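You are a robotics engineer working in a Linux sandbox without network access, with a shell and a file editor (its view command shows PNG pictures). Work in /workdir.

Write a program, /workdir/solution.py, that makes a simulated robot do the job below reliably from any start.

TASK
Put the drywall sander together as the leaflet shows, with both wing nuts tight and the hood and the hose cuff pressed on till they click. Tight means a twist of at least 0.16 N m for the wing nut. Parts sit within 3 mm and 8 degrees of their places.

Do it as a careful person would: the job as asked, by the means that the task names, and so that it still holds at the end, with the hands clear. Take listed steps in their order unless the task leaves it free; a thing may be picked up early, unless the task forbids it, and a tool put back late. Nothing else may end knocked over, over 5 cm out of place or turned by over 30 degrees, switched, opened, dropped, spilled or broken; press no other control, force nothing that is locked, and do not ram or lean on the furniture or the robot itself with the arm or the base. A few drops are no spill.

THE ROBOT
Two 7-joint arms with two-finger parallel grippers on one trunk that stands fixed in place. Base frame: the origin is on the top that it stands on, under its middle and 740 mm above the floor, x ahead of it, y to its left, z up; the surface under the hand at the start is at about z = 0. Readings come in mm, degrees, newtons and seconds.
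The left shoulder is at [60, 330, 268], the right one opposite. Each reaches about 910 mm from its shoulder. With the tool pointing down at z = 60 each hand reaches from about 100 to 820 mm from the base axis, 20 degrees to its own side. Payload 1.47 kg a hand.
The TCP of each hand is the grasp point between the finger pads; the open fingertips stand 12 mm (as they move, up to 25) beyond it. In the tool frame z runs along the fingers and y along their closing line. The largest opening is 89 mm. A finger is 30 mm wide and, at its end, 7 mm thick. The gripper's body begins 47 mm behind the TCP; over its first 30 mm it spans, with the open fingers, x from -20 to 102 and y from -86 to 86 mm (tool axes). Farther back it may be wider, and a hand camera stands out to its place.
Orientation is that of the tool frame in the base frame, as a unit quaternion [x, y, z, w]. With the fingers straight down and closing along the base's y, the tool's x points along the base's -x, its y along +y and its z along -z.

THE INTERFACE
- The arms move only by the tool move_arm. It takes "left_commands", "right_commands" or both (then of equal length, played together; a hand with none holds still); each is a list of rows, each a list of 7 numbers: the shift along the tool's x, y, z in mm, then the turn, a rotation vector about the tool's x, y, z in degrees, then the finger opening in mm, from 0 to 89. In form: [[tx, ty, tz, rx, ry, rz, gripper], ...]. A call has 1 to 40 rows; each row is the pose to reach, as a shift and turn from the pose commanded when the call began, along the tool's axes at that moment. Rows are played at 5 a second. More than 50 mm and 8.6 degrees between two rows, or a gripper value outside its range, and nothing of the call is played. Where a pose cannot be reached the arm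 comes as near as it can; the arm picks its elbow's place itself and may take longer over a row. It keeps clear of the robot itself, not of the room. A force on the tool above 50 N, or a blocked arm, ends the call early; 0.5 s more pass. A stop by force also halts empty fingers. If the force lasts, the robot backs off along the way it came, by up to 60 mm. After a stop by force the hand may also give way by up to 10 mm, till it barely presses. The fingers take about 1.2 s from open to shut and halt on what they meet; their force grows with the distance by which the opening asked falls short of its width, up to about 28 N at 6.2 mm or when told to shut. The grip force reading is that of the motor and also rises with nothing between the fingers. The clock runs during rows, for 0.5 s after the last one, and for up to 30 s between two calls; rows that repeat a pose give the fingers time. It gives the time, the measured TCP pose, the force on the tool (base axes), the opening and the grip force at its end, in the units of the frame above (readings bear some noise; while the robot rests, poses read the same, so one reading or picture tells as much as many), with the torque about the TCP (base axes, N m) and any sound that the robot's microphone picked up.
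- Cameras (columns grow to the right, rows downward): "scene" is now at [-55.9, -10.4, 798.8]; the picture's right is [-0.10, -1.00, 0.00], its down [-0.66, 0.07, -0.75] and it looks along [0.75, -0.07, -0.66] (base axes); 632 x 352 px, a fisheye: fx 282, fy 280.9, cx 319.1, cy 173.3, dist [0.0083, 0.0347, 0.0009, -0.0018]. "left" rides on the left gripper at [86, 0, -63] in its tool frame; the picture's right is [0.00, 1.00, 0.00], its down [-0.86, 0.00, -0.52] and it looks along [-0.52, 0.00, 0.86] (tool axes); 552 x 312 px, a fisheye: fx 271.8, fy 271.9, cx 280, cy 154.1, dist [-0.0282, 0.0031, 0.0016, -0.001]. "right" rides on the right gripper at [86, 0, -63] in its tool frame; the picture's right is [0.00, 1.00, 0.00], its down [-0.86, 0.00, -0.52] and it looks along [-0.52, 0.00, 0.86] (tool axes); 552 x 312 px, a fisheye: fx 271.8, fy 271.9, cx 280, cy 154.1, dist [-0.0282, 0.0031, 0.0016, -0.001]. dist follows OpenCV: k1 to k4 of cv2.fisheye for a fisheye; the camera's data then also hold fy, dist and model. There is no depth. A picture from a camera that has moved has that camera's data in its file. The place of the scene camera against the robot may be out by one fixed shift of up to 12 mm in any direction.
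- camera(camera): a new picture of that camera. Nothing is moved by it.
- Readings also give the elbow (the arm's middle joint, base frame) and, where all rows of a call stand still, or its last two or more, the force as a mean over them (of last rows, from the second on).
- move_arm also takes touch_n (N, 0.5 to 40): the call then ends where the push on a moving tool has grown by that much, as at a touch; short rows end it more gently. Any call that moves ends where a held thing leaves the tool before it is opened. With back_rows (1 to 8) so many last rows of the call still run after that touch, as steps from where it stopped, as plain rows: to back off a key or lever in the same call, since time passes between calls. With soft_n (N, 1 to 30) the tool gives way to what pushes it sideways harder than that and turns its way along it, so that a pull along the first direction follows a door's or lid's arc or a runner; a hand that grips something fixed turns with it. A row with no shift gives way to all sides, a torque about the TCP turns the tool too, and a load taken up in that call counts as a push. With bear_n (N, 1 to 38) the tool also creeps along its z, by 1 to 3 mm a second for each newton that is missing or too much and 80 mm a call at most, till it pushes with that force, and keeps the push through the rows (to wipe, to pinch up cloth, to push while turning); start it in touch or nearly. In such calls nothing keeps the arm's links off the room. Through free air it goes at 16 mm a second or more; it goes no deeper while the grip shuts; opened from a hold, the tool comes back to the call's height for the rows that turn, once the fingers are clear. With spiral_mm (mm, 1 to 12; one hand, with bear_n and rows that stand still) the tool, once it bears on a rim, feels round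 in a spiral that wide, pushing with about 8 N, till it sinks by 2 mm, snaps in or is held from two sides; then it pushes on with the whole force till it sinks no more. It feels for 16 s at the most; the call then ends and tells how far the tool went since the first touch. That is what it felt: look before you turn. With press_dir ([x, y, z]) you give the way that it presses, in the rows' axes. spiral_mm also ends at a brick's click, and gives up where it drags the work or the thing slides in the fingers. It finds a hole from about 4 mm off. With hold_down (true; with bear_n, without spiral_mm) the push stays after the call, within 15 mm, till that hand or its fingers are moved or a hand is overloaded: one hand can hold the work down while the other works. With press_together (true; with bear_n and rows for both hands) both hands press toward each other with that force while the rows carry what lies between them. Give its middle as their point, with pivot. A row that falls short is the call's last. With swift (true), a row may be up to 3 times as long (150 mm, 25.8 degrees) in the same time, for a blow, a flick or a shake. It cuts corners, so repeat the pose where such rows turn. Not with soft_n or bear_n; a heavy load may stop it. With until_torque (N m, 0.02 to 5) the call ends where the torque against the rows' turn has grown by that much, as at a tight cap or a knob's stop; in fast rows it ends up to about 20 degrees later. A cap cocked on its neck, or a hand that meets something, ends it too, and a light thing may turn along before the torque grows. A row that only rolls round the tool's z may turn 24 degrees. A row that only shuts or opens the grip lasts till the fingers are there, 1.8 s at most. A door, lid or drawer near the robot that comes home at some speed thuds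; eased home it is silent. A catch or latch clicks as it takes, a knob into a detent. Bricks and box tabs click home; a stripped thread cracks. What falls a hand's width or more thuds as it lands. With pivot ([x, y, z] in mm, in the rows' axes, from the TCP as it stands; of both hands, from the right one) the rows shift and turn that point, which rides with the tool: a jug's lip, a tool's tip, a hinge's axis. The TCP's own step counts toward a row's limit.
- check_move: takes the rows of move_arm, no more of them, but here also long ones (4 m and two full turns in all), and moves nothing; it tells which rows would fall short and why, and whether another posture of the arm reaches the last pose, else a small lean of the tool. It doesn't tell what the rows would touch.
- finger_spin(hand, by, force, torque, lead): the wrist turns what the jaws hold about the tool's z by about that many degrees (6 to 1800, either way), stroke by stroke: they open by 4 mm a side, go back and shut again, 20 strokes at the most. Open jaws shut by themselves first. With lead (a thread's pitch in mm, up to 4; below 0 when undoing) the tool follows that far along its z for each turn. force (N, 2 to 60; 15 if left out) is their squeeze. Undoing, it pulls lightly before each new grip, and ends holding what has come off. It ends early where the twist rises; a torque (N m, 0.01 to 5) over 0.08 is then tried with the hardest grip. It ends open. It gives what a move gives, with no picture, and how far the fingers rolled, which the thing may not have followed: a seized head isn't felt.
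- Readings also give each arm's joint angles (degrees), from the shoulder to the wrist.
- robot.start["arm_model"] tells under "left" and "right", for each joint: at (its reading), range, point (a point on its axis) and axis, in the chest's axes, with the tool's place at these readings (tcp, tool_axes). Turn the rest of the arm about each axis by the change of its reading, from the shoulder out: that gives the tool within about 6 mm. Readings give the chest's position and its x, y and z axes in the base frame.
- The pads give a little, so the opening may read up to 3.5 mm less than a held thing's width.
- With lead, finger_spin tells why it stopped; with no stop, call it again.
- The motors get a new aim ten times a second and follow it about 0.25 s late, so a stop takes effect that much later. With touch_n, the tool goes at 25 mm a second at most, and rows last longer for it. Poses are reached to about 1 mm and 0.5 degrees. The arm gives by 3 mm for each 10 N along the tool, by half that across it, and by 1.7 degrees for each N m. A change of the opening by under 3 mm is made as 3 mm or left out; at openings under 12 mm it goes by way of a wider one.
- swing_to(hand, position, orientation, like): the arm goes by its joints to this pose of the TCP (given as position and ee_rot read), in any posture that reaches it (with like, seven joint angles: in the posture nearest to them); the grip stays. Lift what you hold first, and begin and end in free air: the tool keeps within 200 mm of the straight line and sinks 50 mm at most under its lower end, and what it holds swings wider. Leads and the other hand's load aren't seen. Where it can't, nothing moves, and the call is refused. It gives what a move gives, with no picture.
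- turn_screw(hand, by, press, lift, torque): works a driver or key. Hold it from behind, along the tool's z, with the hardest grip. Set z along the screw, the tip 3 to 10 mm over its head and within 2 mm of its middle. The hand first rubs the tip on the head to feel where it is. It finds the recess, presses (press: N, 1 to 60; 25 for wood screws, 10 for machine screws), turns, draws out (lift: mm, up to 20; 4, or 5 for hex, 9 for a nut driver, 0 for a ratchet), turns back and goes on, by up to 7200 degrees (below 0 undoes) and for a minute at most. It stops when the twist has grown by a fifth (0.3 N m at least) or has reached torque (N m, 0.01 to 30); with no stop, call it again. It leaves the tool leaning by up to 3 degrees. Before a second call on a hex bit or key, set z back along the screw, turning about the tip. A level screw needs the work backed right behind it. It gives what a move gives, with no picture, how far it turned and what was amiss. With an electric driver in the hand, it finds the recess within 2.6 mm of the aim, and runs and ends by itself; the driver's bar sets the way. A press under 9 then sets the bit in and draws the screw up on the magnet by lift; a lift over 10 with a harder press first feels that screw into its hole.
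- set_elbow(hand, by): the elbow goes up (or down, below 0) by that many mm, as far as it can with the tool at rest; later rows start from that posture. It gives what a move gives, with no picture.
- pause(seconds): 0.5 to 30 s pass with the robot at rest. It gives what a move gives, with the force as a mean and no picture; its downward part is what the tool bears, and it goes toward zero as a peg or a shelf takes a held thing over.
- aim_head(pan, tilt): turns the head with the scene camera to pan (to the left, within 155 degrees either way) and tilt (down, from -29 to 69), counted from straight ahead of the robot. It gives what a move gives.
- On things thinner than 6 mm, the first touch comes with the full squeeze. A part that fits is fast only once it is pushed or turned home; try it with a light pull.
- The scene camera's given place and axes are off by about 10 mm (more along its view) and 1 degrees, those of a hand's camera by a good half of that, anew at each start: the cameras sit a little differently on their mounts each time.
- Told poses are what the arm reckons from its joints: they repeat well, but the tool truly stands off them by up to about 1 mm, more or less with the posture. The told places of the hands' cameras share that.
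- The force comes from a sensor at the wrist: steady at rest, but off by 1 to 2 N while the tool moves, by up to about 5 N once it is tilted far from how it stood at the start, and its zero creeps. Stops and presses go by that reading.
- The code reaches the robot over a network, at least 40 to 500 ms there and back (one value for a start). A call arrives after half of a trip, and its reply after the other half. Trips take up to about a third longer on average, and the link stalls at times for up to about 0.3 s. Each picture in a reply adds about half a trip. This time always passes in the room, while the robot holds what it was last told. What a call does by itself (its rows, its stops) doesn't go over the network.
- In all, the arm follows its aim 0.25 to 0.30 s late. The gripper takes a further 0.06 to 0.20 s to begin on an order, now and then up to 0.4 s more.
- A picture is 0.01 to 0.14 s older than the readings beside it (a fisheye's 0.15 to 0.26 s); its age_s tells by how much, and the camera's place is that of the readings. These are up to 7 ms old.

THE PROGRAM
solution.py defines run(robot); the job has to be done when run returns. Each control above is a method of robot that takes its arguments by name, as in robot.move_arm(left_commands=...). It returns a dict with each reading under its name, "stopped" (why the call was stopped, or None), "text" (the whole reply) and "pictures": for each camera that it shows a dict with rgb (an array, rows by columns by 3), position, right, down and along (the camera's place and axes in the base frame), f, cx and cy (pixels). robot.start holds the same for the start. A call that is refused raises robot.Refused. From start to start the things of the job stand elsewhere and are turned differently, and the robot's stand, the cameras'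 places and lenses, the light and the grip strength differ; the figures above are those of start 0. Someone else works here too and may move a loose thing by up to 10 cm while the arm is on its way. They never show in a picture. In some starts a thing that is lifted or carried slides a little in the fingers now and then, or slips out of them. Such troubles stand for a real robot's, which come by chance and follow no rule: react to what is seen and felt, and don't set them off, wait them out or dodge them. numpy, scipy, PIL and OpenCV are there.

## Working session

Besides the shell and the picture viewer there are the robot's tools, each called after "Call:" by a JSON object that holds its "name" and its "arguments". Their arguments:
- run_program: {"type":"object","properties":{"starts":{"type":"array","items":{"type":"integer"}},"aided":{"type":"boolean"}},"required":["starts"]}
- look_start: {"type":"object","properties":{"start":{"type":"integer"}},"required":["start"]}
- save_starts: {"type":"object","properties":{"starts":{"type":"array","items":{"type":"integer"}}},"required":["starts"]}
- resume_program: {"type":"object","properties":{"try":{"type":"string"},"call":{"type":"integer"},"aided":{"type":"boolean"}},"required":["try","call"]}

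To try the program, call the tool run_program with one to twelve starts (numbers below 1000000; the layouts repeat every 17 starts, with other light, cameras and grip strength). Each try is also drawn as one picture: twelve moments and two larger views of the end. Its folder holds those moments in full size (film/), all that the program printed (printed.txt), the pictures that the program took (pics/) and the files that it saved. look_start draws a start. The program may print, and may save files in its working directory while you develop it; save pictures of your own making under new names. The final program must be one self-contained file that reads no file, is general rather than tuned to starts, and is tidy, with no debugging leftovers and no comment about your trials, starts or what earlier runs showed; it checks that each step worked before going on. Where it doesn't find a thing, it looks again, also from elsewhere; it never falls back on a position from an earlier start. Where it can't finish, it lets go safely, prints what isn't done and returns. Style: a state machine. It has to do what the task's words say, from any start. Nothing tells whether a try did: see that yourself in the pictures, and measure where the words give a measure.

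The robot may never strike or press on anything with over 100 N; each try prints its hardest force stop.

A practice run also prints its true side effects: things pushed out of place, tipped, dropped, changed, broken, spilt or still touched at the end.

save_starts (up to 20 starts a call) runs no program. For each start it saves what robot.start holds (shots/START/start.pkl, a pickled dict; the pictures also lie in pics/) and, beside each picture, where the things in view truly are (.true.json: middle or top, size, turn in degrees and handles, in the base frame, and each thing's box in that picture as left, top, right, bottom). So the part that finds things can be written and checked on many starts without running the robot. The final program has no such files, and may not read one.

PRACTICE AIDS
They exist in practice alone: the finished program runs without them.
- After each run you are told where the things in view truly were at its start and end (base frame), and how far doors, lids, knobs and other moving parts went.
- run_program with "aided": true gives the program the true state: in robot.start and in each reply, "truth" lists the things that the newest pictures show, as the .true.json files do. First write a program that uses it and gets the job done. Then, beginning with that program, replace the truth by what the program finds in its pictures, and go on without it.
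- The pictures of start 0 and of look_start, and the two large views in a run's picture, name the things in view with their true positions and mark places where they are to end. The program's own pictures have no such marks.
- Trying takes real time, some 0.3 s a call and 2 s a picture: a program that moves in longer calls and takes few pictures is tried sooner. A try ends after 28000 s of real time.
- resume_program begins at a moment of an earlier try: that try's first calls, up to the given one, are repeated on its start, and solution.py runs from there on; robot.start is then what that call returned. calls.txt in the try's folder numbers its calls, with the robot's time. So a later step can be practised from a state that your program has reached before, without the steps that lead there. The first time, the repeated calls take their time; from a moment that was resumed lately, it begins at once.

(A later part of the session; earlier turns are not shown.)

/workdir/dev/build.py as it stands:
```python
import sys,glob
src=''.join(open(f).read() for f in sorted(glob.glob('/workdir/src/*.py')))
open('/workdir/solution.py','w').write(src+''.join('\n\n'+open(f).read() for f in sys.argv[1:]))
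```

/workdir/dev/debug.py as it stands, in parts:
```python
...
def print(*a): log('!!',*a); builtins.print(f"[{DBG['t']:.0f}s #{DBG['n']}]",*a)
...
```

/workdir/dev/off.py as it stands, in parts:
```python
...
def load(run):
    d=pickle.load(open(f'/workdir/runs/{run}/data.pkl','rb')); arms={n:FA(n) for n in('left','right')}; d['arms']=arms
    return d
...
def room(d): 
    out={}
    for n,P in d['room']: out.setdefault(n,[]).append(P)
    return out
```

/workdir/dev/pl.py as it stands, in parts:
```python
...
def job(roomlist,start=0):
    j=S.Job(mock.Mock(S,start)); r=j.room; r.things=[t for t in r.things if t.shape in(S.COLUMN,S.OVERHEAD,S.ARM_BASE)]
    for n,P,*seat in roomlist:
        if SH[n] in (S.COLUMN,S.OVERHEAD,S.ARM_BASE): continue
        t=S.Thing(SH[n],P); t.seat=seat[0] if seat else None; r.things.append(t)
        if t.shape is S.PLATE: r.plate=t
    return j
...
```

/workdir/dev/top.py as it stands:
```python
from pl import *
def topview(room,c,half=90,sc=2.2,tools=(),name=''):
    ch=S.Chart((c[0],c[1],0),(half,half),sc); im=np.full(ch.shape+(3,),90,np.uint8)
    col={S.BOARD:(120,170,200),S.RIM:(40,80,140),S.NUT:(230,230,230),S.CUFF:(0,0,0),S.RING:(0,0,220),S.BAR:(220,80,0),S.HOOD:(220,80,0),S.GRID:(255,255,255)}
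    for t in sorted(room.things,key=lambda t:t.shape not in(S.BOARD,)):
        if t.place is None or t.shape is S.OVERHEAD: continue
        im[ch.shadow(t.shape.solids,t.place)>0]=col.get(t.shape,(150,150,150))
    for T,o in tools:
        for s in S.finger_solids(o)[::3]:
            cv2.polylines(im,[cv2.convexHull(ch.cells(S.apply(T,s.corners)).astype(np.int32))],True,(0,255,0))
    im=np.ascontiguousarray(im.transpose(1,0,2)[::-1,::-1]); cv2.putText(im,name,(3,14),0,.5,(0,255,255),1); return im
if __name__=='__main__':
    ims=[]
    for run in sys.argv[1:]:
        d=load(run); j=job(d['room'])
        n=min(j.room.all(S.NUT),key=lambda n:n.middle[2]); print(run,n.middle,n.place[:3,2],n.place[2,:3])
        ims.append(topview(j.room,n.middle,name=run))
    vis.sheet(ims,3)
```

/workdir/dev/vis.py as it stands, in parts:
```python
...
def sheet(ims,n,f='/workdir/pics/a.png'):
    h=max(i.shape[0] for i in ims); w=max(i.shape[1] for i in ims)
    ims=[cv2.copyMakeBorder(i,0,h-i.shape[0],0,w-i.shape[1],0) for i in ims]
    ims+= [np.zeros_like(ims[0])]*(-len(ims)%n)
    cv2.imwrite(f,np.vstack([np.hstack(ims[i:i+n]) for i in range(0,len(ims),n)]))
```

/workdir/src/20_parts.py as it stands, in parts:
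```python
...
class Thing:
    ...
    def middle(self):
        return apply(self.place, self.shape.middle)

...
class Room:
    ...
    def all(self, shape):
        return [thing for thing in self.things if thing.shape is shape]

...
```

```bash
cd /workdir && cat src/25_vision.py
```

```text
# ---------------------------------------------------------------- seeing

def ramp(value, zero, one):
    return np.clip((value - zero) / (one - zero), 0, 1).astype(np.float32)


def sample(image, pixels):
    pixels = np.asarray(pixels, np.float32)
    return cv2.remap(image, pixels[..., 0], pixels[..., 1], cv2.INTER_LINEAR, borderValue=0)


def soften(image, sigma):
    small = cv2.resize(image, None, fx=1 / 8, fy=1 / 8, interpolation=cv2.INTER_AREA)
    return cv2.resize(cv2.GaussianBlur(small, (0, 0), sigma / 8), image.shape[::-1])


def filled(mask):
    """A mask without its holes."""
    solid = np.zeros(mask.shape, np.uint8)
    rims, _ = cv2.findContours((mask > 0.5).astype(np.uint8), cv2.RETR_EXTERNAL, cv2.CHAIN_APPROX_SIMPLE)
    cv2.drawContours(solid, [rim for rim in rims if cv2.contourArea(rim) < 0.15 * mask.size], -1, 1, -1)
    return np.maximum(mask, cv2.erode(solid, np.ones((3, 3))))


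class Picture:
    """A hand camera's picture, with its geometry and its colour masks."""

    def __init__(self, data, arm):
        self.data, self.arm = data, arm
        self.tool, self.opening = arm.tool, arm.width
        axes = np.array([data["right"], data["down"], data["along"]], float).T
        self.told = inverse(self.tool) @ pose(Rotation.from_matrix(axes).as_matrix(), data["position"])
        self.rgb = np.asarray(data["rgb"], np.float32)
        self.size = self.rgb.shape[1::-1]
        self.lit = cv2.erode((cv2.blur(self.rgb.max(2), (5, 5)) > 6).astype(np.uint8), np.ones((7, 7)))
        self.masks = self.colour_masks()

    def colour_masks(self):
        """Soft masks, judged against the tan of the table so that a colour cast drops out."""
        red, green, blue = np.moveaxis(np.log(cv2.GaussianBlur(self.rgb, (0, 0), 0.7) + 6), 2, 0)
        warmth, redness = red - blue, red - green
        tan = (warmth > 0.25) & (warmth < 0.9) & (redness > 0.1 * warmth) & (redness < 0.6 * warmth) & (green > 4)
        if tan.sum() < 500:
            tan = self.lit > 0
        warmth, redness = warmth - np.median(warmth[tan]), redness - np.median(redness[tan])
        light = green - np.median(green[tan])
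        table = ((np.abs(warmth) < 0.12) & (np.abs(redness) < 0.12) & (self.lit > 0)).astype(np.float32)
        self.light = light - soften(light * table, 40) / (soften(table, 40) + 0.02)
        masks = {"blue": ramp(warmth, -0.8, -1.3), "red": filled(ramp(redness, 0.3, 0.7))}
        plain = (1 - ramp(warmth, -0.8, -1.1)) * (1 - masks["red"]) * self.lit
        black = ramp(self.light, -0.35, -0.6) * ramp(self.light + 2.5 * warmth, -0.7, -1.1)
        masks["black"] = filled(black * plain)
        masks["untanned"] = ramp(warmth, -0.13, -0.31)
        masks["grey"] = masks["untanned"] * plain
        masks["white"] = masks["grey"] * ramp(self.light, -0.45, -0.2)
        masks["slats"] = filled(cv2.morphologyEx(masks["white"], cv2.MORPH_CLOSE, np.ones((3, 3))))
        masks["hood"] = np.maximum(ramp(warmth, -0.7, -1.1), black)
        masks["paper"] = (masks["untanned"] + masks["white"]) / 2
        masks["steel"] = masks["grey"] * ramp(warmth, -0.31, -0.41)
        wood = np.clip(cv2.GaussianBlur(redness, (0, 0), 0.8), -0.03, 0.1)
        ridges = cv2.morphologyEx(wood, cv2.MORPH_TOPHAT, np.ones((11, 11)))
        masks["rim"] = ramp(ridges, 0.015, 0.06) * (1 - masks["red"])
        grooves = cv2.morphologyEx(self.light, cv2.MORPH_BLACKHAT, np.ones((9, 9)))
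        masks["rim face"] = cv2.GaussianBlur(ramp(grooves, 0, 0.8) * masks["rim"], (0, 0), 1.2)
        return masks

    def camera(self, mount=None):
        mount = self.arm.mount if mount is None else mount
        return self.tool @ pose(mount[:3, :3] @ self.told[:3, :3], self.told[:3, 3] + mount[:3, 3])

    @property
    def eye(self):
        return self.camera()[:3, 3]

    def project(self, points, mount=None):
        x, y, z = np.moveaxis(apply(inverse(self.camera(mount)), points), -1, 0)
        off = np.hypot(x, y) + 1e-9
        angle = np.minimum(np.arctan2(off, z), 1.5)
        bent = angle * np.polyval([*self.data["dist"][::-1], 1], angle ** 2) / off
        return np.stack([self.data["cx"] + self.data["f"] * bent * x, self.data["cy"] + self.data["fy"] * bent * y], -1)

    def open_view(self, hidden=()):
        """Where the picture is not covered by the fingers or by the things named."""
        view = self.lit.copy()
        covers = [(self.tool, solid) for solid in finger_solids(self.opening)]
        for place, solid in covers + [(thing.place, solid) for thing in hidden for solid in thing.shape.solids]:
            corners = apply(place, solid.corners)
            if apply(inverse(self.camera()), corners)[:, 2].max() > 20:
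                pixels = self.project(np.vstack([corners, (corners + np.roll(corners, 1, 0)) / 2]))
                cv2.fillConvexPoly(view, cv2.convexHull(pixels.round().astype(np.int32)), 0)
        margin = 5 if self.arm.calibrated else 25
        return cv2.erode(view, np.ones((margin, margin))).astype(np.float32)

    def shows(self, point, margin=20):
        pixel = self.project(point)
        return np.all(pixel > margin) and np.all(pixel < np.array(self.size) - margin)


class Chart:
    """A level plane as a raster, onto which pictures and outlines are cast."""

    def __init__(self, middle, half, scale, yaw=0.0):
        self.frame, self.scale = shift(*middle) @ spin(z=yaw), scale
        self.reach = np.ceil(np.array(half, float) * scale).astype(int)
        self.shape = tuple(2 * self.reach[::-1] + 1)

    def points(self, cells):
        flat = (np.asarray(cells, float) - self.reach) / self.scale
        return apply(self.frame, np.concatenate([flat, np.zeros(flat.shape[:-1] + (1,))], -1))

    def cells(self, points, eye=None):
        """Where points fall on the chart, straight down or as seen from an eye."""
        local = apply(inverse(self.frame), points)
        if eye is not None:
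            eye = apply(inverse(self.frame), eye)
            local = eye + (local - eye) * eye[2] / np.maximum(eye[2] - local[..., 2:], 0.1 * eye[2])
        return local[..., :2] * self.scale + self.reach

    def grid(self):
        return self.points(np.moveaxis(np.indices(self.shape)[::-1], 0, -1))

    def pixels(self, picture):
        return picture.project(self.grid()).astype(np.float32)

    def shadow(self, solids, place, eye=None):
        image = np.zeros(self.shape, np.uint8)
        for solid in solids:
            hull = cv2.convexHull((self.cells(apply(place, solid.corners), eye) * 16).astype(np.int32))
            cv2.fillConvexPoly(image, hull, 1, shift=4)
        return image


def contour(solids, place, picture, spacing):
    """Points on a shape's outline as a picture sees it (in the shape's frame), with outward normals."""
    eye = picture.eye
    corners = [apply(place, solid.corners) for solid in solids]
    along = np.vstack(corners).mean(0) - eye
    along /= np.linalg.norm(along)
    right = np.cross(picture.camera()[:3, 1], along)
    axes = np.array([right, np.cross(along, right)]) / np.linalg.norm(right)

    def flat(points):
        return (points - eye) @ axes.T / np.maximum((points - eye) @ along, 1)[:, None]

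    rims = [points[cv2.convexHull(flat(points).astype(np.float32), returnPoints=False)[:, 0]] for points in corners]
    found, ahead = [], []
    for rim in rims:
        loop = np.vstack([rim, rim[:1]])
        run = np.r_[0, np.cumsum(np.linalg.norm(np.diff(flat(loop), axis=0), axis=1))]
        marks = np.arange(0.3, run[-1] * np.linalg.norm(rim.mean(0) - eye) / spacing)
        marks *= spacing / np.linalg.norm(rim.mean(0) - eye)
        here, next_ = (np.stack([np.interp(marks + d, run, loop[:, k]) for k in range(3)], 1) for d in (0, 1e-4))
        keep = np.ones(len(here), bool)
        for other in rims:
            if other is not rim:
                a = flat(other)
                edge = np.roll(a, -1, 0) - a
                offset = flat(here)[:, None] - a
                side = (edge[:, 0] * offset[..., 1] - edge[:, 1] * offset[..., 0]) / np.linalg.norm(edge, axis=1)
                keep &= side.min(1) < -0.003
        found.append(here[keep])
        ahead.append(next_[keep])
    found, ahead = np.vstack(found), np.vstack(ahead)
    tangent = picture.project(ahead) - picture.project(found)
    tangent /= np.linalg.norm(tangent, axis=1, keepdims=True) + 1e-12
    return apply(inverse(place), found), np.c_[tangent[:, 1], -tangent[:, 0]]


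def edge_search(picture, mask, view, pixels, normals, reach):
    """How far along each normal a thing ends, how clean that edge is (0 to 1), and whether it is in view."""
    def profile(image, steps):
        return sample(image, pixels[:, None] + steps[..., None] * normals[:, None])

    steps = np.arange(-reach - 3, reach + 3.1, 0.5)
    total = np.c_[np.zeros(len(pixels)), np.cumsum(profile(picture.masks[mask], steps), 1)]
    drop = (2 * total[:, 6:-6] - total[:, :-12] - total[:, 12:]) / 6
    places = steps[5:-6] + 0.25
    offset = places[(drop - 0.25 * (places / reach) ** 2).argmax(1)]
    across = np.arange(-2.5, 2.6, 0.5)
    for _ in range(2):
        colours = profile(picture.rgb, offset[:, None] + across)
        inside, outside = colours[:, :2].mean(1, keepdims=True), colours[:, -2:].mean(1, keepdims=True)
        contrast = np.sum((inside - outside) ** 2, -1)
        share = np.sum((colours - outside) * (inside - outside), -1) / (contrast + 1)
        offset = offset + np.clip(np.sum(np.clip(share[:, 1:-1], 0, 1) - 0.5, 1) / 2, -1, 1)
    ends = offset[:, None] + (-2.5, 2.5)
    inner, outer = profile(picture.masks[mask], ends).T
    visible = profile(view, ends).min(1) > 0.99
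    return offset, np.clip(inner - outer, 0, 1) * ramp(contrast[:, 0], 30, 150) * visible, visible


class Sighting:
    """A pose fitted to pictures; `match` is the share of the outline that lies on clean edges."""

    def __init__(self, place, match):
        self.place, self.match = place, match


def refine(shape, place, looks, spread, reaches=(7, 4, 2.5, 2.5), mask=None):
    """Fits a shape's outline to (picture, open view) pairs.

    spread: how far the pose may stray, as x, y, z and three turns in the shape's own axes.
    """
    start = place
    spacing = max(shape.radius / 25, 1.2)

    def posed(x):
        return shift(*x[:3]) @ start @ about(shape.middle, spin(*x[3:6]))

    x, match = np.zeros(6 + len(looks)), 0.0
    weights = 1 / np.r_[spread, np.full(len(looks), 0.3)]
    for reach in reaches:
        edges, good, seen = [], 0, 0
        for index, (picture, view) in enumerate(looks):
            points, normals = contour(shape.solids, posed(x), picture, spacing)
            pixels = picture.project(apply(posed(x), points))
            offset, clean, visible = edge_search(picture, mask or shape.mask, view, pixels, normals, reach)
            edges.append((picture, points, normals, pixels + offset[:, None] * normals, clean * (clean > 0.3)))
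            good += np.sum((clean > 0.4) & (np.abs(offset) < 1.2))
            seen += max(visible.sum(), 0.4 * len(points))
        match = good / max(seen, 1)

        def misfit(x):
            place = posed(x)
            return np.concatenate([
                (np.sum((target - picture.project(apply(place, points))) * normals, 1) + x[6 + index]) * clean
                for index, (picture, points, normals, target, clean) in enumerate(edges)])

        for _ in range(3):
            error = misfit(x)
            slope = np.array([misfit(x + 0.01 * unit) - error for unit in np.eye(len(x))]).T / 0.01
            trust = 0.3 / (1 + (error / (0.3 * reach)) ** 2)
            x -= np.linalg.solve(slope.T @ (trust[:, None] * slope) + np.diag(weights ** 2),
                                 slope.T @ (trust * error) + weights ** 2 * x)
    return Sighting(posed(x), match)


def search(shape, near, reach, ground, looks):
    """Tries a shape in each way of resting and at each yaw round a point; the likeliest poses first."""
    scale = min(40 / shape.radius, 1.6)
    size = 1.5 * shape.radius + 0.6 * shape.corners[:, 2].max() + 8
    middle = (near[0], near[1], ground)
    small, large = Chart(middle, (size, size), scale), Chart(middle, (size + reach, size + reach), scale)
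    votes = []
    for picture, view in looks:
        pixels = large.pixels(picture)
        votes.append(sample((2 * picture.masks[shape.mask] - 1) * view, pixels))
    band = np.ones((9, 9), np.uint8)
    found = []
    for rest, yaws in shape.rests:
        tried = []
        for yaw in yaws:
            place = shape.resting(spin(z=yaw) @ rest, near, ground)
            score = 0
            for (picture, _), vote in zip(looks, votes):
                inside = small.shadow(shape.solids, place, picture.eye)
                template = (2.0 * inside - cv2.dilate(inside, band)).astype(np.float32)
                score = score + cv2.matchTemplate(vote, template, cv2.TM_CCORR) / max(np.abs(template).sum(), 1)
            _, best, _, cell = cv2.minMaxLoc(score)
            tried.append((best, shift(*(np.array(cell) - large.reach + small.reach) / scale) @ place))
        scores = np.array([score for score, _ in tried])
        found += [tried[i] for i in np.flatnonzero(scores >= np.maximum(np.roll(scores, 1), np.roll(scores, -1)))]
    found.sort(key=lambda item: -item[0])
    return [place for score, place in found[:4] if score >= found[0][0] - 0.15 * len(looks)]


def leeway(shape, place, height=0.3, tilt=0.5):
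    """The spread for a shape that rests on level ground; a wing nut on its side may also rock."""
    rocking = 10 * UP if shape is NUT and place[2, 2] < 0.7 else 0
    return [20, 20, height, *(15 * np.abs(place[2, :3]) + tilt + rocking)]


def locate(shape, near, reach, ground, looks, guess=None):
    """The best sighting of a shape round a point: resting on the ground, or else propped on something."""
    places = ([] if guess is None else [guess]) + search(shape, near, reach, ground, looks)
    best = max((refine(shape, place, looks, leeway(shape, place)) for place in places), key=lambda s: s.match)
    if best.match < 0.8 and len(looks) > 1 and shape is not PLATE:
        for place in [best.place] + places[:2]:
            propped = refine(shape, place, looks, leeway(shape, place, 5, 12), reaches=(10, 7, 4, 2.5, 2.5))
            if propped.match > best.match + 0.12:
                best = propped
    return best


def best_looks(pictures, point, radius, hidden, count=2):
    """The pictures that show a place most steeply and most freely, with their open views."""
    disc = point + radius * np.array([(x, y, 0) for x in (-0.7, 0, 0.7) for y in (-0.7, 0, 0.7)])

    def worth(picture):
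        sight = picture.eye - point
        return sample(picture.open_view(), picture.project(disc)[None]).mean() ** 2 * sight[2] / (sight @ sight) ** 1.5

    return [(picture, picture.open_view(hidden)) for picture in sorted(pictures, key=worth, reverse=True)[:count]]


def rim_line(inset, count):
    """Points round a board, so far in from its edge."""
    x, y = np.array(BOARD_HALF) - inset
    corners = np.array([(x, y, 0), (-x, y, 0), (-x, -y, 0), (x, -y, 0)])
    return np.vstack([np.linspace(a, b, count + 2)[1:-1] for a, b in zip(corners, np.roll(corners, -1, 0))])


def climb(score, place):
    """The level pose near a given one that scores highest, and its score."""
    def posed(x):
        return shift(*x[:2]) @ place @ spin(z=x[2] / 2)

    simplex = np.vstack([np.zeros(3), 2 * np.eye(3)])
    fit = minimize(lambda x: -score(posed(x)), np.zeros(3), method="Nelder-Mead",
                   options={"initial_simplex": simplex, "xatol": 0.05})
    return posed(fit.x), -fit.fun


def refine_board(place, pictures):
    """A board's pose from the dark upright faces of its rim."""
    outward = np.repeat([(0, 1, 0), (-1, 0, 0), (0, -1, 0), (1, 0, 0)], 30, 0)
    points = np.vstack([rim_line(0, 30), rim_line(RIM_WIDTH, 30)]) + (BOARD_FLOOR + BOARD_RIM) / 2 * UP
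    facing = []
    for picture in pictures:
        sight = apply(inverse(place), picture.eye) - points
        front = np.sum(sight * np.vstack([outward, -outward]), 1) / np.linalg.norm(sight, axis=1)
        facing.append(ramp(front, 0.05, 0.3) * sample(picture.open_view(), picture.project(apply(place, points))[None])[0])

    def score(trial):
        return sum(sample(picture.masks["rim face"], picture.project(apply(trial, points))[None])[0] @ weights
                   for picture, weights in zip(pictures, facing)) - 0.02 * np.sum((trial - place)[:2, 3] ** 2)

    return climb(score, place)[0]


class Mosaic(Chart):
    """The table from straight above, pieced together from pictures."""

    def __init__(self, pictures):
        eyes = np.array([picture.eye[:2] for picture in pictures])
        super().__init__((*(eyes.min(0) + eyes.max(0)) / 2, 10), np.ptp(eyes, axis=0) / 2 + 260, 0.6)
        self.pictures, self.maps = pictures, [self.pixels(picture) for picture in pictures]
        sights = (picture.eye - self.grid() for picture in pictures)
        self.weights = [((sight[..., 2] / np.linalg.norm(sight, axis=-1)) ** 12).astype(np.float32) for sight in sights]

    def blend(self, mask, hidden):
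        total, weight = 0, 2e-3
        for picture, pixels, steep in zip(self.pictures, self.maps, self.weights):
            share = steep * sample(picture.open_view(hidden), pixels)
            total, weight = total + share * sample(picture.masks[mask], pixels), weight + share
        return total / weight

    def blobs(self, shape, hidden):
        """Middles and half lengths of the patches that have a shape's colour and about its size."""
        patches = (self.blend("steel" if shape in (NUT, PLATE) else shape.mask, hidden) > 0.45).astype(np.uint8)
        for thing in hidden:
            patches[cv2.dilate(self.shadow(thing.shape.solids, thing.place), np.ones((5, 5))) > 0] = 0
        _, _, stats, centres = cv2.connectedComponentsWithStats(patches)
        share = stats[:, cv2.CC_STAT_AREA] / self.scale ** 2 / (4 * shape.half[0] * shape.half[1])
        return [(self.points(centres[i]), stats[i, 2:4].max() / self.scale / 2)
                for i in np.argsort(np.abs(np.log(share))) if i and 0.2 < share[i] < 6]

    def find(self, shape, room, hidden):
        """Sightings of a shape among what is not yet accounted for, the likeliest first."""
        found = []
        for near, size in self.blobs(shape, hidden)[:5]:
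            looks = best_looks(self.pictures, near, shape.radius, hidden)
            ground = 0 if shape is PLATE else room.ground(near)
            found.append(locate(shape, near, 15 + np.clip(size - shape.half.min(), 0, 90), ground, looks))
            if found[-1].match > 0.7:
                break
        return sorted((sighting for sighting in found if sighting.match > 0.25), key=lambda s: -s.match)

    def overlay(self, image, stencil, yaws):
        """Lays weighted points (x, y, weight) over an image where they sum highest: the pose and that sum."""
        points = stencil * (1, 1, 0)
        small = Chart((0, 0, 0), (np.linalg.norm(points, axis=1).max() + 2,) * 2, self.scale)
        image = cv2.GaussianBlur(image, (0, 0), 1.2)
        padded = cv2.copyMakeBorder(image, *[small.reach[0]] * 4, cv2.BORDER_CONSTANT)
        tried = []
        for yaw in yaws:
            template = np.zeros(small.shape, np.float32)
            cells = small.cells(apply(spin(z=yaw), points)).round().astype(int)
            np.add.at(template, (cells[:, 1], cells[:, 0]), stencil[:, 2])
            _, score, _, cell = cv2.minMaxLoc(cv2.matchTemplate(padded, template, cv2.TM_CCORR))
            tried.append((score, shift(*self.points(cell)[:2]) @ spin(z=yaw)))
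        return climb(lambda place: sample(image, self.cells(apply(place, points))[None])[0] @ stencil[:, 2],
                     max(tried, key=lambda item: item[0])[1])

    def find_leaflet(self, hidden):
        """The leaflet by its foot: paper behind a straight edge, bare table before it and beside it."""
        def patch(xs, ys, weight):
            return [(x, y, weight / len(xs) / len(ys)) for x in xs for y in ys]

        along, beyond = range(-204, 205, 6), [side * y for side in both(1) for y in (218, 224, 236, 250)]
        stencil = (patch((3, 7), along, 0.5) + patch((15, 30, 50, 80), along, 0.5)
                   + patch((-3, -7, -15), along, -0.8) + patch((-4, 4, 12), beyond, -0.4))
        foot, score = self.overlay(self.blend("paper", hidden), np.array(stencil), range(-30, 31, 3))
        return foot @ spin(y=LEAFLET_LEAN) if score > 0.5 else None

    def find_board(self, hidden):
        """A board by the reddish line of its rim."""
        stencil = np.vstack([rim_line(inset, 60) + weight / 240 * UP for inset, weight in ((3, 1), (-9, -0.5), (15, -0.5))])
        place, score = self.overlay(self.blend("rim", hidden), stencil, range(0, 180, 3))
        if score < 0.15:
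            return None
        return refine_board(place, [picture for picture, _ in best_looks(self.pictures, place[:3, 3], 150, (), 4)])


def find_holes(picture, plate):
    """Pixels of the plate's ten dark holes, as (hole index, pixel) pairs."""
    chart = Chart(apply(plate, (0, 0, PLATE_TOP)), (90, 42), 3.0, heading(plate[:3, 0]))
    pixels = chart.pixels(picture)
    light, view = sample(picture.light, pixels), sample(picture.open_view(), pixels)
    radius = np.hypot(*np.mgrid[-24:25, -24:25]) / chart.scale
    disc, rim = radius < 4, (radius > 6) & (radius < 7.5)
    darkness = cv2.filter2D(light, -1, rim / rim.sum() - disc / disc.sum()) * (cv2.erode(view, np.ones((41, 41))) > 0.99)
    expected = chart.cells(apply(plate, PLATE_HOLES)).round().astype(int)
    loose = cv2.dilate(darkness, np.ones((13, 13)))
    x, y = (np.arange(-36, 37),) * 2
    total = sum(loose[np.ix_(v + y, u + x)] for u, v in expected)
    offset = np.array(cv2.minMaxLoc(cv2.GaussianBlur(total, (0, 0), 3))[3]) - 36
    holes = []
    for index, (u, v) in enumerate(expected + offset):
        _, best, _, cell = cv2.minMaxLoc(darkness[v - 14:v + 15, u - 14:u + 15])
        u, v = np.array(cell) + (u - 14, v - 14)
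        patch = np.exp(light[v - 24:v + 25, u - 24:u + 25])
        if best > 0.3 and patch.shape == disc.shape:
            inside, outside = np.median(patch[disc]), np.median(patch[rim])
            weight = ramp(patch, 0.7 * outside + 0.3 * inside, 0.3 * outside + 0.7 * inside) * (radius < 7)
            if abs(weight.sum() / chart.scale ** 2 / (np.pi * 25) - 1) < 0.25 and weight[rim].mean() < 0.1:
                moments = cv2.moments(weight)
                centre = np.array([moments["m10"], moments["m01"]]) / moments["m00"] + (u - 24, v - 24)
                holes.append((index, picture.project(chart.points(centre))))
    return holes


def fit_holes(pictures, plate, calibrate=False):
    """The plate's pose from its holes, and with `calibrate` the camera's place on the hand too."""
    seen = [(picture, holes) for picture in pictures for holes in [find_holes(picture, plate)] if len(holes) >= 5]
    fewest = 3 if calibrate else 1
    if len(seen) < fewest:
        return None

    def unpack(x):
        mount = shift(*x[3:6]) @ spin(*x[6:9]) if calibrate else None
        return shift(*x[:2]) @ plate @ spin(z=x[2]), mount

    def misfit(x):
        place, mount = unpack(x)
        errors = [picture.project(apply(place, PLATE_HOLES[[i for i, _ in holes]]), mount) - [p for _, p in holes]
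                  for picture, holes in seen]
        return np.r_[np.concatenate(errors).ravel(), x[3:6] / 12, x[6:9] / 1.0]

    while True:
        fit = least_squares(misfit, np.zeros(9 if calibrate else 3), loss="soft_l1", f_scale=0.7)
        errors = [np.sqrt(np.mean(part ** 2))
                  for part in np.split(fit.fun, np.cumsum([2 * len(holes) for _, holes in seen]))[:-1]]
        if max(errors) < 1.5:
            return unpack(fit.x)
        del seen[np.argmax(errors)]
        if len(seen) < fewest:
            return None
```

```bash
cd /workdir && cut -c1-190 runs/041_start2/log.txt | head -150; ls runs/041_start2 runs/041_start2/film | head -40
```

```text
[67s c4 #50] mount left [-3.1  3.4  8.6] [-0.35, 0.02, 0.12] 9
[97s c5 #69] mount right [ 1.5 -2.4 -1. ] [-0.71, -0.92, 0.13] 9
[97s c12 #69] surveyed; missing [] boards 2
[97s c12 #69] plan r seats 3 w 26/42 lean 0 tool [ 0.   0.  27.4] room 2.5 0s
[122s c13 #79] measured r clamp bar [ 361.5 -194.1   11. ] yaw 174.8 tilt 0 err [ 0.5 -1.1  0. ] true yaw 175.0 tilt 0 match 0.93
[122s c13 #79] plan r seats 3 w 26/42 lean 0 tool [ 0.   0.  27.4] room 2.5 0s
[122s c13 #79] PICK
[150s c14 #92] plate r plate [271. 116.  17.] yaw 10.4 tilt 0 err [-0. -1.  0.] true yaw -170.0 tilt 0 match 0.70
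[152s c14 #93]     grip 42 -> 42.0 z 208.9 208.7 F [ 0.5 -0.2 -0.2]
[158s c14 #99]   confirm 0.98 [-0.3  0.1 -0.1]
[163s c14 #100]     feel [ 361.6 -193.8   33.6] - goal [ 361.5 -194.1   33.4] F [ 0.3 -0.5  0.3]
[164s c14 #101]     grip 16 -> 26.0 z 33.6 33.7 F [ 0.4 -0.5  0.4]
[166s c14 #102]   take width 26.0
[166s c14 #102] FIT
[178s c14 #106]     lower [382.7 136.5  62.3] touch exp z 61.7 F 7 w 26.0
[178s c14 #106]   ledge +0.6
[182s c14 #108]     lower [388.9 137.   62.4] touch exp z 62.3 F 7 w 26.0
[185s c14 #110]     lower [388.3 136.   62.6] touch exp z 62.3 F 7 w 26.0
[189s c14 #112]     lower [390.  136.1  62.5] touch exp z 62.3 F 7 w 26.0
[192s c14 #114]     lower [391.1 137.1  62.6] touch exp z 62.3 F 7 w 26.0
[196s c14 #116]     lower [390.  139.1  62.6] touch exp z 62.3 F 7 w 26.0
[199s c14 #118]     lower [388.2 138.4  62.4] touch exp z 62.3 F 7 w 26.0
[203s c14 #120]     lower [387.4 137.7  62.4] touch exp z 62.3 F 7 w 26.0
[206s c14 #122]     lower [387.3 136.4  62.2] touch exp z 62.3 F 7 w 26.0
[210s c14 #124]     lower [388.4 134.9  62.6] touch exp z 62.3 F 7 w 26.0
[214s c14 #126]     lower [391.5 136.1  62.3] touch exp z 62.3 F 7 w 26.0
[217s c14 #128]     lower [391.2 138.2  62.2] touch exp z 62.3 F 7 w 26.0
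[221s c14 #130]     lower [388.9 139.7  56.1] - exp z 62.3 F 7 w 26.0
[224s c14 #131]     lower [389.2 140.   44.3] touch exp z 42.3 F 7 w 26.0
[224s c14 #131]   inserted, depth 18.0
[228s c14 #133] plan r seats 1 w 26/42 lean 0 tool [ 0.   0.  27.4] room 2.5 0s
[237s c15 #140] measured r clamp bar [ 352.1 -267.    11.1] yaw 93.9 tilt 0 err [ 1.1 -0.   0.1] true yaw -86.0 tilt 0 match 0.93
[237s c15 #140] plan r seats 1 w 26/42 lean 0 tool [ 0.   0.  27.4] room 2.5 0s
[237s c15 #140] PICK
[251s c15 #151] plate r plate [271.4 116.   17. ] yaw 10.3 tilt 0 err [ 0.4 -1.   0. ] true yaw -170.0 tilt 0 match 0.83
[253s c15 #152]     grip 42 -> 41.6 z 207.6 207.5 F [ 0.7 -0.7 -0.1]
[261s c16 #156]   confirm 0.98 [ 0.4 -1.4 -0.1]
[265s c16 #157]     feel [ 351.9 -266.8   34. ] - goal [ 352.1 -267.    33.5] F [ 0.4 -0.4  0.1]
[267s c16 #158]     grip 16 -> 26.0 z 34.0 34.0 F [ 0.4 -0.3  0.3]
[269s c16 #159]   take width 26.0
[269s c16 #159] FIT
[282s c16 #167]     lower [146.9  93.   62.3] touch exp z 61.9 F 7 w 26.0
[282s c16 #167]   ledge +0.4
[286s c16 #169]     lower [152.9  94.3  62.3] touch exp z 62.3 F 7 w 26.0
[289s c16 #171]     lower [152.9  93.6  62.2] touch exp z 62.3 F 7 w 26.0
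[293s c16 #173]     lower [154.   93.3  62.2] touch exp z 62.3 F 7 w 26.0
[296s c16 #175]     lower [155.2  94.2  62.3] touch exp z 62.3 F 7 w 26.0
[300s c16 #177]     lower [153.3  96.   56.8] - exp z 62.3 F 7 w 26.0
[303s c16 #178]     lower [153.6  95.8  43.6] touch exp z 42.3 F 7 w 26.0
[303s c16 #178]   inserted, depth 18.7
[307s c20 #180] plan l places 3 w 35/51 lean 15 tool [-23.1  -0.2  14.6] [ 323.2 -290.6   13.5] tilt 90 room 2.5 4s
[338s c21 #195] SEEK [ 215.7 -279.8   13.4] ['hose cuff [ 236.9 -314.8   25.7] yaw -167.9 tilt 94 err [-1.1  1.2 -0.3] true yaw 102.0 tilt 94']
[338s c21 #195] measured l wing nut [ 215.7 -279.8   13.4] yaw -65.2 tilt 92 err [0.7 1.2 0.4] true yaw 108.0 tilt 90 match 0.98
[338s c26 #195] !! plan: no way to take the wing nut
[338s c26 #195] RECOVER
[357s c27 #204] measured r wing nut [ 177.5 -321.1    7.8] yaw 80.0 tilt 89 err [ 0.5 -1.1 -0.2] true yaw -118.0 tilt 83 match 0.89
[357s c28 #204] !! plan: no way to take the wing nut
[357s c28 #204] RECOVER
[367s c32 #208]    blocked: the right arm has no posture for that pose [-12.6 -31.6  40.6 161.4  17.6  61.2 153.7] [ 229.3 -285.8  117.2] [-3.9 -8.8  0. ] -24
[367s c32 #208]    blocked: the right arm has no posture for that pose [-12.6 -31.6  40.6 161.4  17.6  61.2 153.7] [ 224.4 -291.8  117.2] [-7.8 -5.7  0. ] -54
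[367s c32 #208]    blocked: the right arm has no posture for that pose [-12.6 -31.6  40.6 161.4  17.6  61.2 153.7] [ 220.5 -265.8  117.2] [ 9.1 -3.1  0. ] 71
[367s c32 #208]    blocked: the right arm has no posture for that pose [-12.6 -31.6  40.6 161.4  17.6  61.2 153.7] [ 230.5 -279.5  117.2] [ 0.2 -9.7  0. ] 1
[378s c33 #212] measured r wing nut [ 216.1 -281.5   13.5] yaw -50.5 tilt 96 err [ 1.1 -0.5  0.5] true yaw 108.0 tilt 90 match 0.9
[378s c35 #212] !! plan: no way to take the wing nut
[378s c35 #212] RECOVER
[386s c37 #218] measured r wing nut [ 177.2 -319.9    8.4] yaw 80.3 tilt 90 err [0.2 0.1 0.4] true yaw -118.0 tilt 83 match 0.93
[386s c38 #218] !! plan: no way to take the wing nut
[386s c38 #218] RECOVER
[429s c46 #254] surveyed; missing [] boards 2
[449s c53 #259]    blocked: the right arm has no posture for that pose [  7.6 -42.6  40.2 168.6  17.2  60.6 127.1] [ 230.1 -284.1  117.3] [-1.8 -9.5  0. ] -11
[449s c53 #259]    blocked: the right arm has no posture for that pose [  7.6 -42.6  40.2 168.6  17.2  60.6 127.1] [ 226.1 -271.   117.3] [ 6.8 -6.9  0. ] 44
[453s c53 #262] measured r wing nut [ 216.2 -281.7   13.5] yaw -59.3 tilt 94 err [ 1.2 -0.7  0.5] true yaw 108.0 tilt 90 match 0.85
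[453s c57 #262] !! plan: no way to take the wing nut
[453s c57 #262] RECOVER
[464s c58 #268] measured r wing nut [ 177.4 -321.     7.8] yaw 80.1 tilt 89 err [ 0.4 -1.  -0.2] true yaw -118.0 tilt 83 match 0.88
[464s c59 #268] !! plan: no way to take the wing nut
[464s c59 #268] RECOVER
[473s c62 #272]    blocked: the right arm has no posture for that pose [-13.5 -32.7  42.5 161.3  18.5  61.8 150.3] [ 230.1 -286.9  117.3] [-3.4 -9.   0. ] -21
[473s c62 #272]    blocked: the right arm has no posture for that pose [-13.5 -32.7  42.5 161.3  18.5  61.8 150.3] [ 225.6 -293.2  117.3] [-7.5 -6.1  0. ] -51
[473s c62 #272]    blocked: the right arm has no posture for that pose [-13.5 -32.7  42.5 161.3  18.5  61.8 150.3] [ 220.1 -267.4  117.3] [ 9.3 -2.6  0. ] 74
[483s c63 #276] measured r wing nut [ 216.  -281.6   13.5] yaw -52.0 tilt 95 err [ 1.  -0.6  0.5] true yaw 108.0 tilt 90 match 0.91
[483s c66 #276] !! plan: no way to take the wing nut
[483s c66 #276] RECOVER
[492s c67 #282] measured r wing nut [ 177.1 -320.     8.3] yaw 79.5 tilt 89 err [ 0.1 -0.   0.3] true yaw -118.0 tilt 83 match 0.93
[492s c68 #282] !! plan: no way to take the wing nut
[492s c68 #282] !! not done: wing nut, wing nut, dust grid, hood, suction ring, hose cuff
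[500s c68 #285] !! cpu 68 swings 15 bar:12 bar:5
runs/041_start2:
calls.txt
data.pkl
film
film.png
log.txt
pics
printed.txt
solution.py

runs/041_start2/film:
00_0s.png
01_27s.png
02_53s.png
03_72s.png
04_106s.png
05_140s.png
06_182s.png
07_226s.png
08_282s.png
09_335s.png
10_417s.png
11_500s.png
```

```bash
cd /workdir && cat dev/top2.py dev/pp.py dev/r2.py dev/mock.py; ls shots; ls runs | tail -20
```

```text
from top import *
ims=[]
for run in sys.argv[1:]:
    d=load(run); j=job(d['plans'][0]['room'] if 'plans' in d else d['room'])
    for n in j.room.all(S.NUT):
        print(run,n.middle,'axis',n.place[:3,2].round(2).tolist(),'up',n.place[2,:3].round(2).tolist(),'r',np.linalg.norm(n.middle[:2]-(60,-330)).round())
        ims.append(topview(j.room,n.middle,half=70,sc=2.5,name=run))
vis.sheet(ims,4)
from pl import *
# pp.py run n n n : pictures nearest after those call numbers, with model overlay
run=sys.argv[1]; d=load(run); ims=[]
for n in map(int,sys.argv[2:]):
    i=min(range(len(d['pics'])),key=lambda i:abs(d['pics'][i]['n']-n)); p=d['pics'][i]
    P=pic(d,i); P.arm.mount=p['mount']; im=cv2.resize(P.rgb[...,::-1].astype(np.uint8),None,fx=1.5,fy=1.5,interpolation=cv2.INTER_CUBIC)
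    for name,place,seat in p['room']:
        if place is None or SH[name] not in S.PARTS+(S.PLATE,): continue
        if not P.shows(S.apply(place,SH[name].middle),-60): continue
        pts,_=S.contour(SH[name].solids,place,P,3)
        for u in P.project(S.apply(place,pts)): cv2.circle(im,(int((u[0]+.5)*1.5),int((u[1]+.5)*1.5)),1,(0,255,0),-1)
    cv2.putText(im,f"#{p['n']} {p['state']}",(3,14),0,.5,(0,255,255),1); ims.append(im)
vis.sheet(ims,2)
from pl import *
for i in range(17):
    t=mock.truth(i); st=pickle.load(open(f'/workdir/shots/{i}/start.pkl','rb')); sh=np.array(st['arm_model']['right']['point'][0])
    b=[x for x in t if x['name']=='sander parts board']
    out=[]
    for n in [x for x in t if x['name']=='wing nut']:
        c=np.array(n['centre']); loc=S.apply(S.inverse(S.shift(*b[0]['centre'])@S.spin(z=b[0]['yaw'])),c) if b else None
        out.append(f"{c} r={np.linalg.norm(c[:2]-sh[:2]):.0f} L={np.linalg.norm(c[:2]-(60,330)):.0f} yaw {n['yaw']} tilt {n['tilt']} loc {loc[:2].round() if b else ''}")
    print(i,sh[:2],' | '.join(out))
print(t[0])
import pickle,json,numpy as np,sys,copy
from scipy.spatial.transform import Rotation
def truth(i):
    out={}
    for c in('scene','left','right'):
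        for t in json.load(open(f'/workdir/shots/{i}/pics/000_{c}.true.json'))['things']:
            if 'yaw' in t: out[(t['name'],tuple(t['centre']))]=t
    return list(out.values())
class Mock:
    class Refused(Exception): pass
    def __init__(s,S,i):
        s.S=S; s.start=pickle.load(open(f'/workdir/shots/{i}/start.pkl','rb')); s.start['truth']=truth(i); s.start["text"]=""; s.r=dict(s.start); s.rows=0
        s.ch={h:S.Chain(s.start['arm_model'][h],S.shift(0,0,268)) for h in('left','right')}
        for h in s.ch: s.set(h,np.array(s.start[h+'_joint angles']))
    def set(s,h,q):
        T=s.ch[h].forward(q[None])[0][0]; s.r=dict(s.r,stopped=None)
        s.r[h+'_joint angles']=list(q); s.r[h+'_position']=list(T[:3,3]); s.r[h+'_ee_rot']=list(Rotation.from_matrix(T[:3,:3]).as_quat())
    def move_arm(s,**k):
        S=s.S
        for h in s.ch:
            rows=k.get(h+'_commands')
            if rows:
                assert len(rows)<=40
                q=np.array(s.r[h+'_joint angles']); T=s.ch[h].forward(q[None])[0][0]
                path=[T@S.shift(*r[:3])@S.spin(*r[3:6]) for r in rows]
                for A,B in zip([T]+path,path):
                    d,a=S.gap(A,B); assert d<=50 and a<=24,(d,a)
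                Q=s.ch[h].follow(q[None],path); s.rows+=len(rows)+3
                assert not np.isnan(Q).any()
                s.set(h,Q[-1,0]); s.r[h+'_grip_width']=rows[-1][6]
        return s.r
    def swing_to(s,hand,position,orientation,like): s.set(hand,np.array(like)); return s.r
    def check_move(s,**k): return {'text':'every row is in reach'}
    def camera(s,camera): return dict(s.r,pictures={camera:{}})
if __name__=='__main__':
    sys.path.insert(0,'/workdir'); import solution as S,os
    os.chdir('/tmp')
    for i in map(int,sys.argv[1:]):
        m=Mock(S,i); print('==',i); S.run(m); print(m.rows/5,'s')
0
1
10
11
12
13
14
15
16
2
3
4
5
6
7
8
9
038_start7
039_start1
039_start2
039_start3
039_start4
039_start6
039_start7
039_start8
039_start9
040_start0
040_start5
040_start9
041_start0
041_start10
041_start12
041_start16
041_start2
041_start3
041_start7
041_start9
```

View /workdir/runs/041_start2/film/11_500s.png

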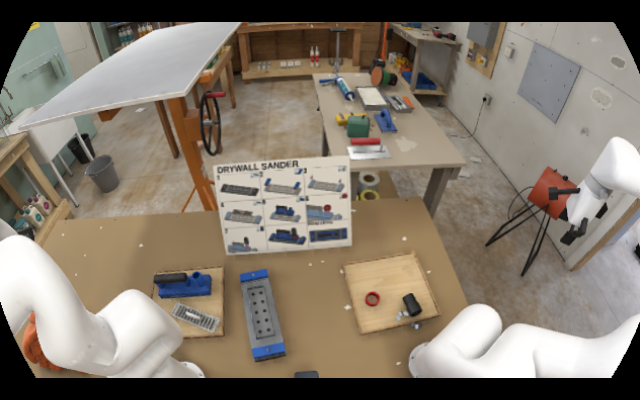

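```bash
cd /workdir && export OMP_NUM_THREADS=1 && python3 dev/build.py && cat dev/top.py && cat > dev/hard.py <<'E'
from top import *
ims=[]
for run in sys.argv[1:]:
    d=load(run); j=job(d['plans'][-1]['room'])
    for n in j.room.all(S.NUT):
        if n.seat is not None or n.place is None: continue
        print(run,n.middle,'axis',n.place[:3,2].round(2).tolist(),'up',n.place[2,:3].round(2).tolist(),'r',np.linalg.norm(n.middle[:2]-(60,-330)).round())
        ims.append(topview(j.room,n.middle,half=90,sc=2,name=run))
vis.sheet(ims,4)
E
cd dev && python3 hard.py 041_start2 041_start3 041_start7 041_start10 041_start16; python3 r2.py | head -17
```

```text
from pl import *
def topview(room,c,half=90,sc=2.2,tools=(),name=''):
    ch=S.Chart((c[0],c[1],0),(half,half),sc); im=np.full(ch.shape+(3,),90,np.uint8)
    col={S.BOARD:(120,170,200),S.RIM:(40,80,140),S.NUT:(230,230,230),S.CUFF:(0,0,0),S.RING:(0,0,220),S.BAR:(220,80,0),S.HOOD:(220,80,0),S.GRID:(255,255,255)}
    for t in sorted(room.things,key=lambda t:t.shape not in(S.BOARD,)):
        if t.place is None or t.shape is S.OVERHEAD: continue
        im[ch.shadow(t.shape.solids,t.place)>0]=col.get(t.shape,(150,150,150))
    for T,o in tools:
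        for s in S.finger_solids(o)[::3]:
            cv2.polylines(im,[cv2.convexHull(ch.cells(S.apply(T,s.corners)).astype(np.int32))],True,(0,255,0))
    im=np.ascontiguousarray(im.transpose(1,0,2)[::-1,::-1]); cv2.putText(im,name,(3,14),0,.5,(0,255,255),1); return im
if __name__=='__main__':
    ims=[]
    for run in sys.argv[1:]:
        d=load(run); j=job(d['room'])
        n=min(j.room.all(S.NUT),key=lambda n:n.middle[2]); print(run,n.middle,n.place[:3,2],n.place[2,:3])
        ims.append(topview(j.room,n.middle,name=run))
    vis.sheet(ims,3)
041_start2 [ 216.  -281.6   13.5] axis [-0.95, -0.31, -0.09] up [-0.96, 0.25, -0.09] r 163.0
041_start2 [ 177.1 -320.     8.3] axis [0.99, -0.16, 0.01] up [-0.93, 0.37, 0.01] r 118.0
041_start3 [ 120.3 -211.     7.9] axis [0.75, -0.66, 0.04] up [-0.94, 0.35, 0.04] r 133.0
041_start7 [ 128.  -470.1   10.2] axis [0.45, -0.89, 0.01] up [-0.88, 0.47, 0.01] r 156.0
041_start10 [ 177.5 -203.7    8.8] axis [0.68, 0.72, 0.13] up [-0.9, -0.42, 0.13] r 173.0
041_start16 [ 130.4 -267.     9.5] axis [0.97, 0.23, 0.03] up [-0.9, -0.44, 0.03] r 94.0
0 [  60. -330.] [ 214. -248.    8.] r=174 L=598 yaw 53.0 tilt 90 loc [  63. -146.] | [ 269. -168.   13.] r=264 L=540 yaw 95.0 tilt 90 loc [-17. -91.]
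1 [  60. -330.] [ 147. -211.    8.] r=147 L=548 yaw -49.0 tilt 90 loc [ -21. -161.] | [ 206. -276.   13.] r=156 L=623 yaw -85.0 tilt 90 loc [  45. -103.]
2 [  60. -330.] [ 177. -320.    8.] r=117 L=660 yaw -118.0 tilt 83 loc [  41. -132.] | [ 216. -283.   14.] r=163 L=633 yaw -162.0 tilt 90 loc [  7. -91.]
3 [  60. -330.] [ 121. -211.    8.] r=134 L=544 yaw -145.0 tilt 85 loc [  54. -138.] | [ 195. -118.   14.] r=251 L=468 yaw -149.0 tilt 90 loc [-35. -59.]
4 [  60. -330.] [ 156. -150.    8.] r=204 L=490 yaw -52.0 tilt 90 loc [  15. -154.] | [228. -94.  13.] r=290 L=456 yaw 27.0 tilt 90 loc [-41. -82.]
5 [  60. -330.] [ 220. -142.    8.] r=247 L=498 yaw 45.0 tilt 90 loc [  -3. -143.] | [ 211. -211.    8.] r=192 L=562 yaw -112.0 tilt 90 loc [  66. -152.]
6 [  60. -330.] [ 186. -438.    7.] r=166 L=778 yaw 87.0 tilt 90 loc  | [ 239. -432.   14.] r=206 L=783 yaw 168.0 tilt 90 loc 
7 [  60. -330.] [ 130. -469.    9.] r=156 L=802 yaw -174.0 tilt 82 loc  | [ 194. -422.   14.] r=163 L=764 yaw -140.0 tilt 90 loc 
8 [  60. -330.] [ 203. -213.   14.] r=185 L=562 yaw -67.0 tilt 90 loc [-43. -54.] | [ 187. -282.   14.] r=136 L=625 yaw -72.0 tilt 90 loc [ 24. -77.]
9 [  60. -330.] [ 329. -166.   14.] r=315 L=564 yaw 180.0 tilt 90 loc [-50. -42.] | [ 206. -144.    8.] r=236 L=496 yaw -82.0 tilt 90 loc [ -74. -165.]
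10 [  60. -330.] [ 178. -206.    9.] r=171 L=549 yaw 156.0 tilt 81 loc [  71. -132.] | [ 166. -133.    8.] r=224 L=475 yaw 133.0 tilt 90 loc [  -2. -144.]
11 [  60. -330.] [ 150. -132.   13.] r=217 L=471 yaw 30.0 tilt 90 loc [-38. -91.] | [ 199. -195.   13.] r=194 L=543 yaw 120.0 tilt 90 loc [ 28. -46.]
12 [  60. -330.] [ 312. -316.   13.] r=252 L=693 yaw -130.0 tilt 90 loc [ 14. -35.] | [ 282. -258.   13.] r=233 L=629 yaw -26.0 tilt 90 loc [-37. -76.]
13 [  60. -330.] [ 108. -136.    8.] r=200 L=468 yaw 35.0 tilt 90 loc [  -5. -161.] | [ 171. -205.   13.] r=167 L=546 yaw 17.0 tilt 90 loc [  67. -102.]
14 [  60. -330.] [ 218. -147.   13.] r=242 L=502 yaw 67.0 tilt 90 loc [-42. -44.] | [ 180. -209.   13.] r=170 L=552 yaw 35.0 tilt 90 loc [ 18. -85.]
15 [  60. -330.] [ 234. -129.   14.] r=266 L=491 yaw -165.0 tilt 90 loc [-35. -68.] | [ 153. -200.    8.] r=160 L=538 yaw 107.0 tilt 90 loc [  48. -137.]
16 [  60. -330.] [ 132. -266.    9.] r=96 L=600 yaw 131.0 tilt 80 loc [  71. -128.] | [ 158. -143.   13.] r=211 L=483 yaw 6.0 tilt 90 loc [-51. -97.]
```

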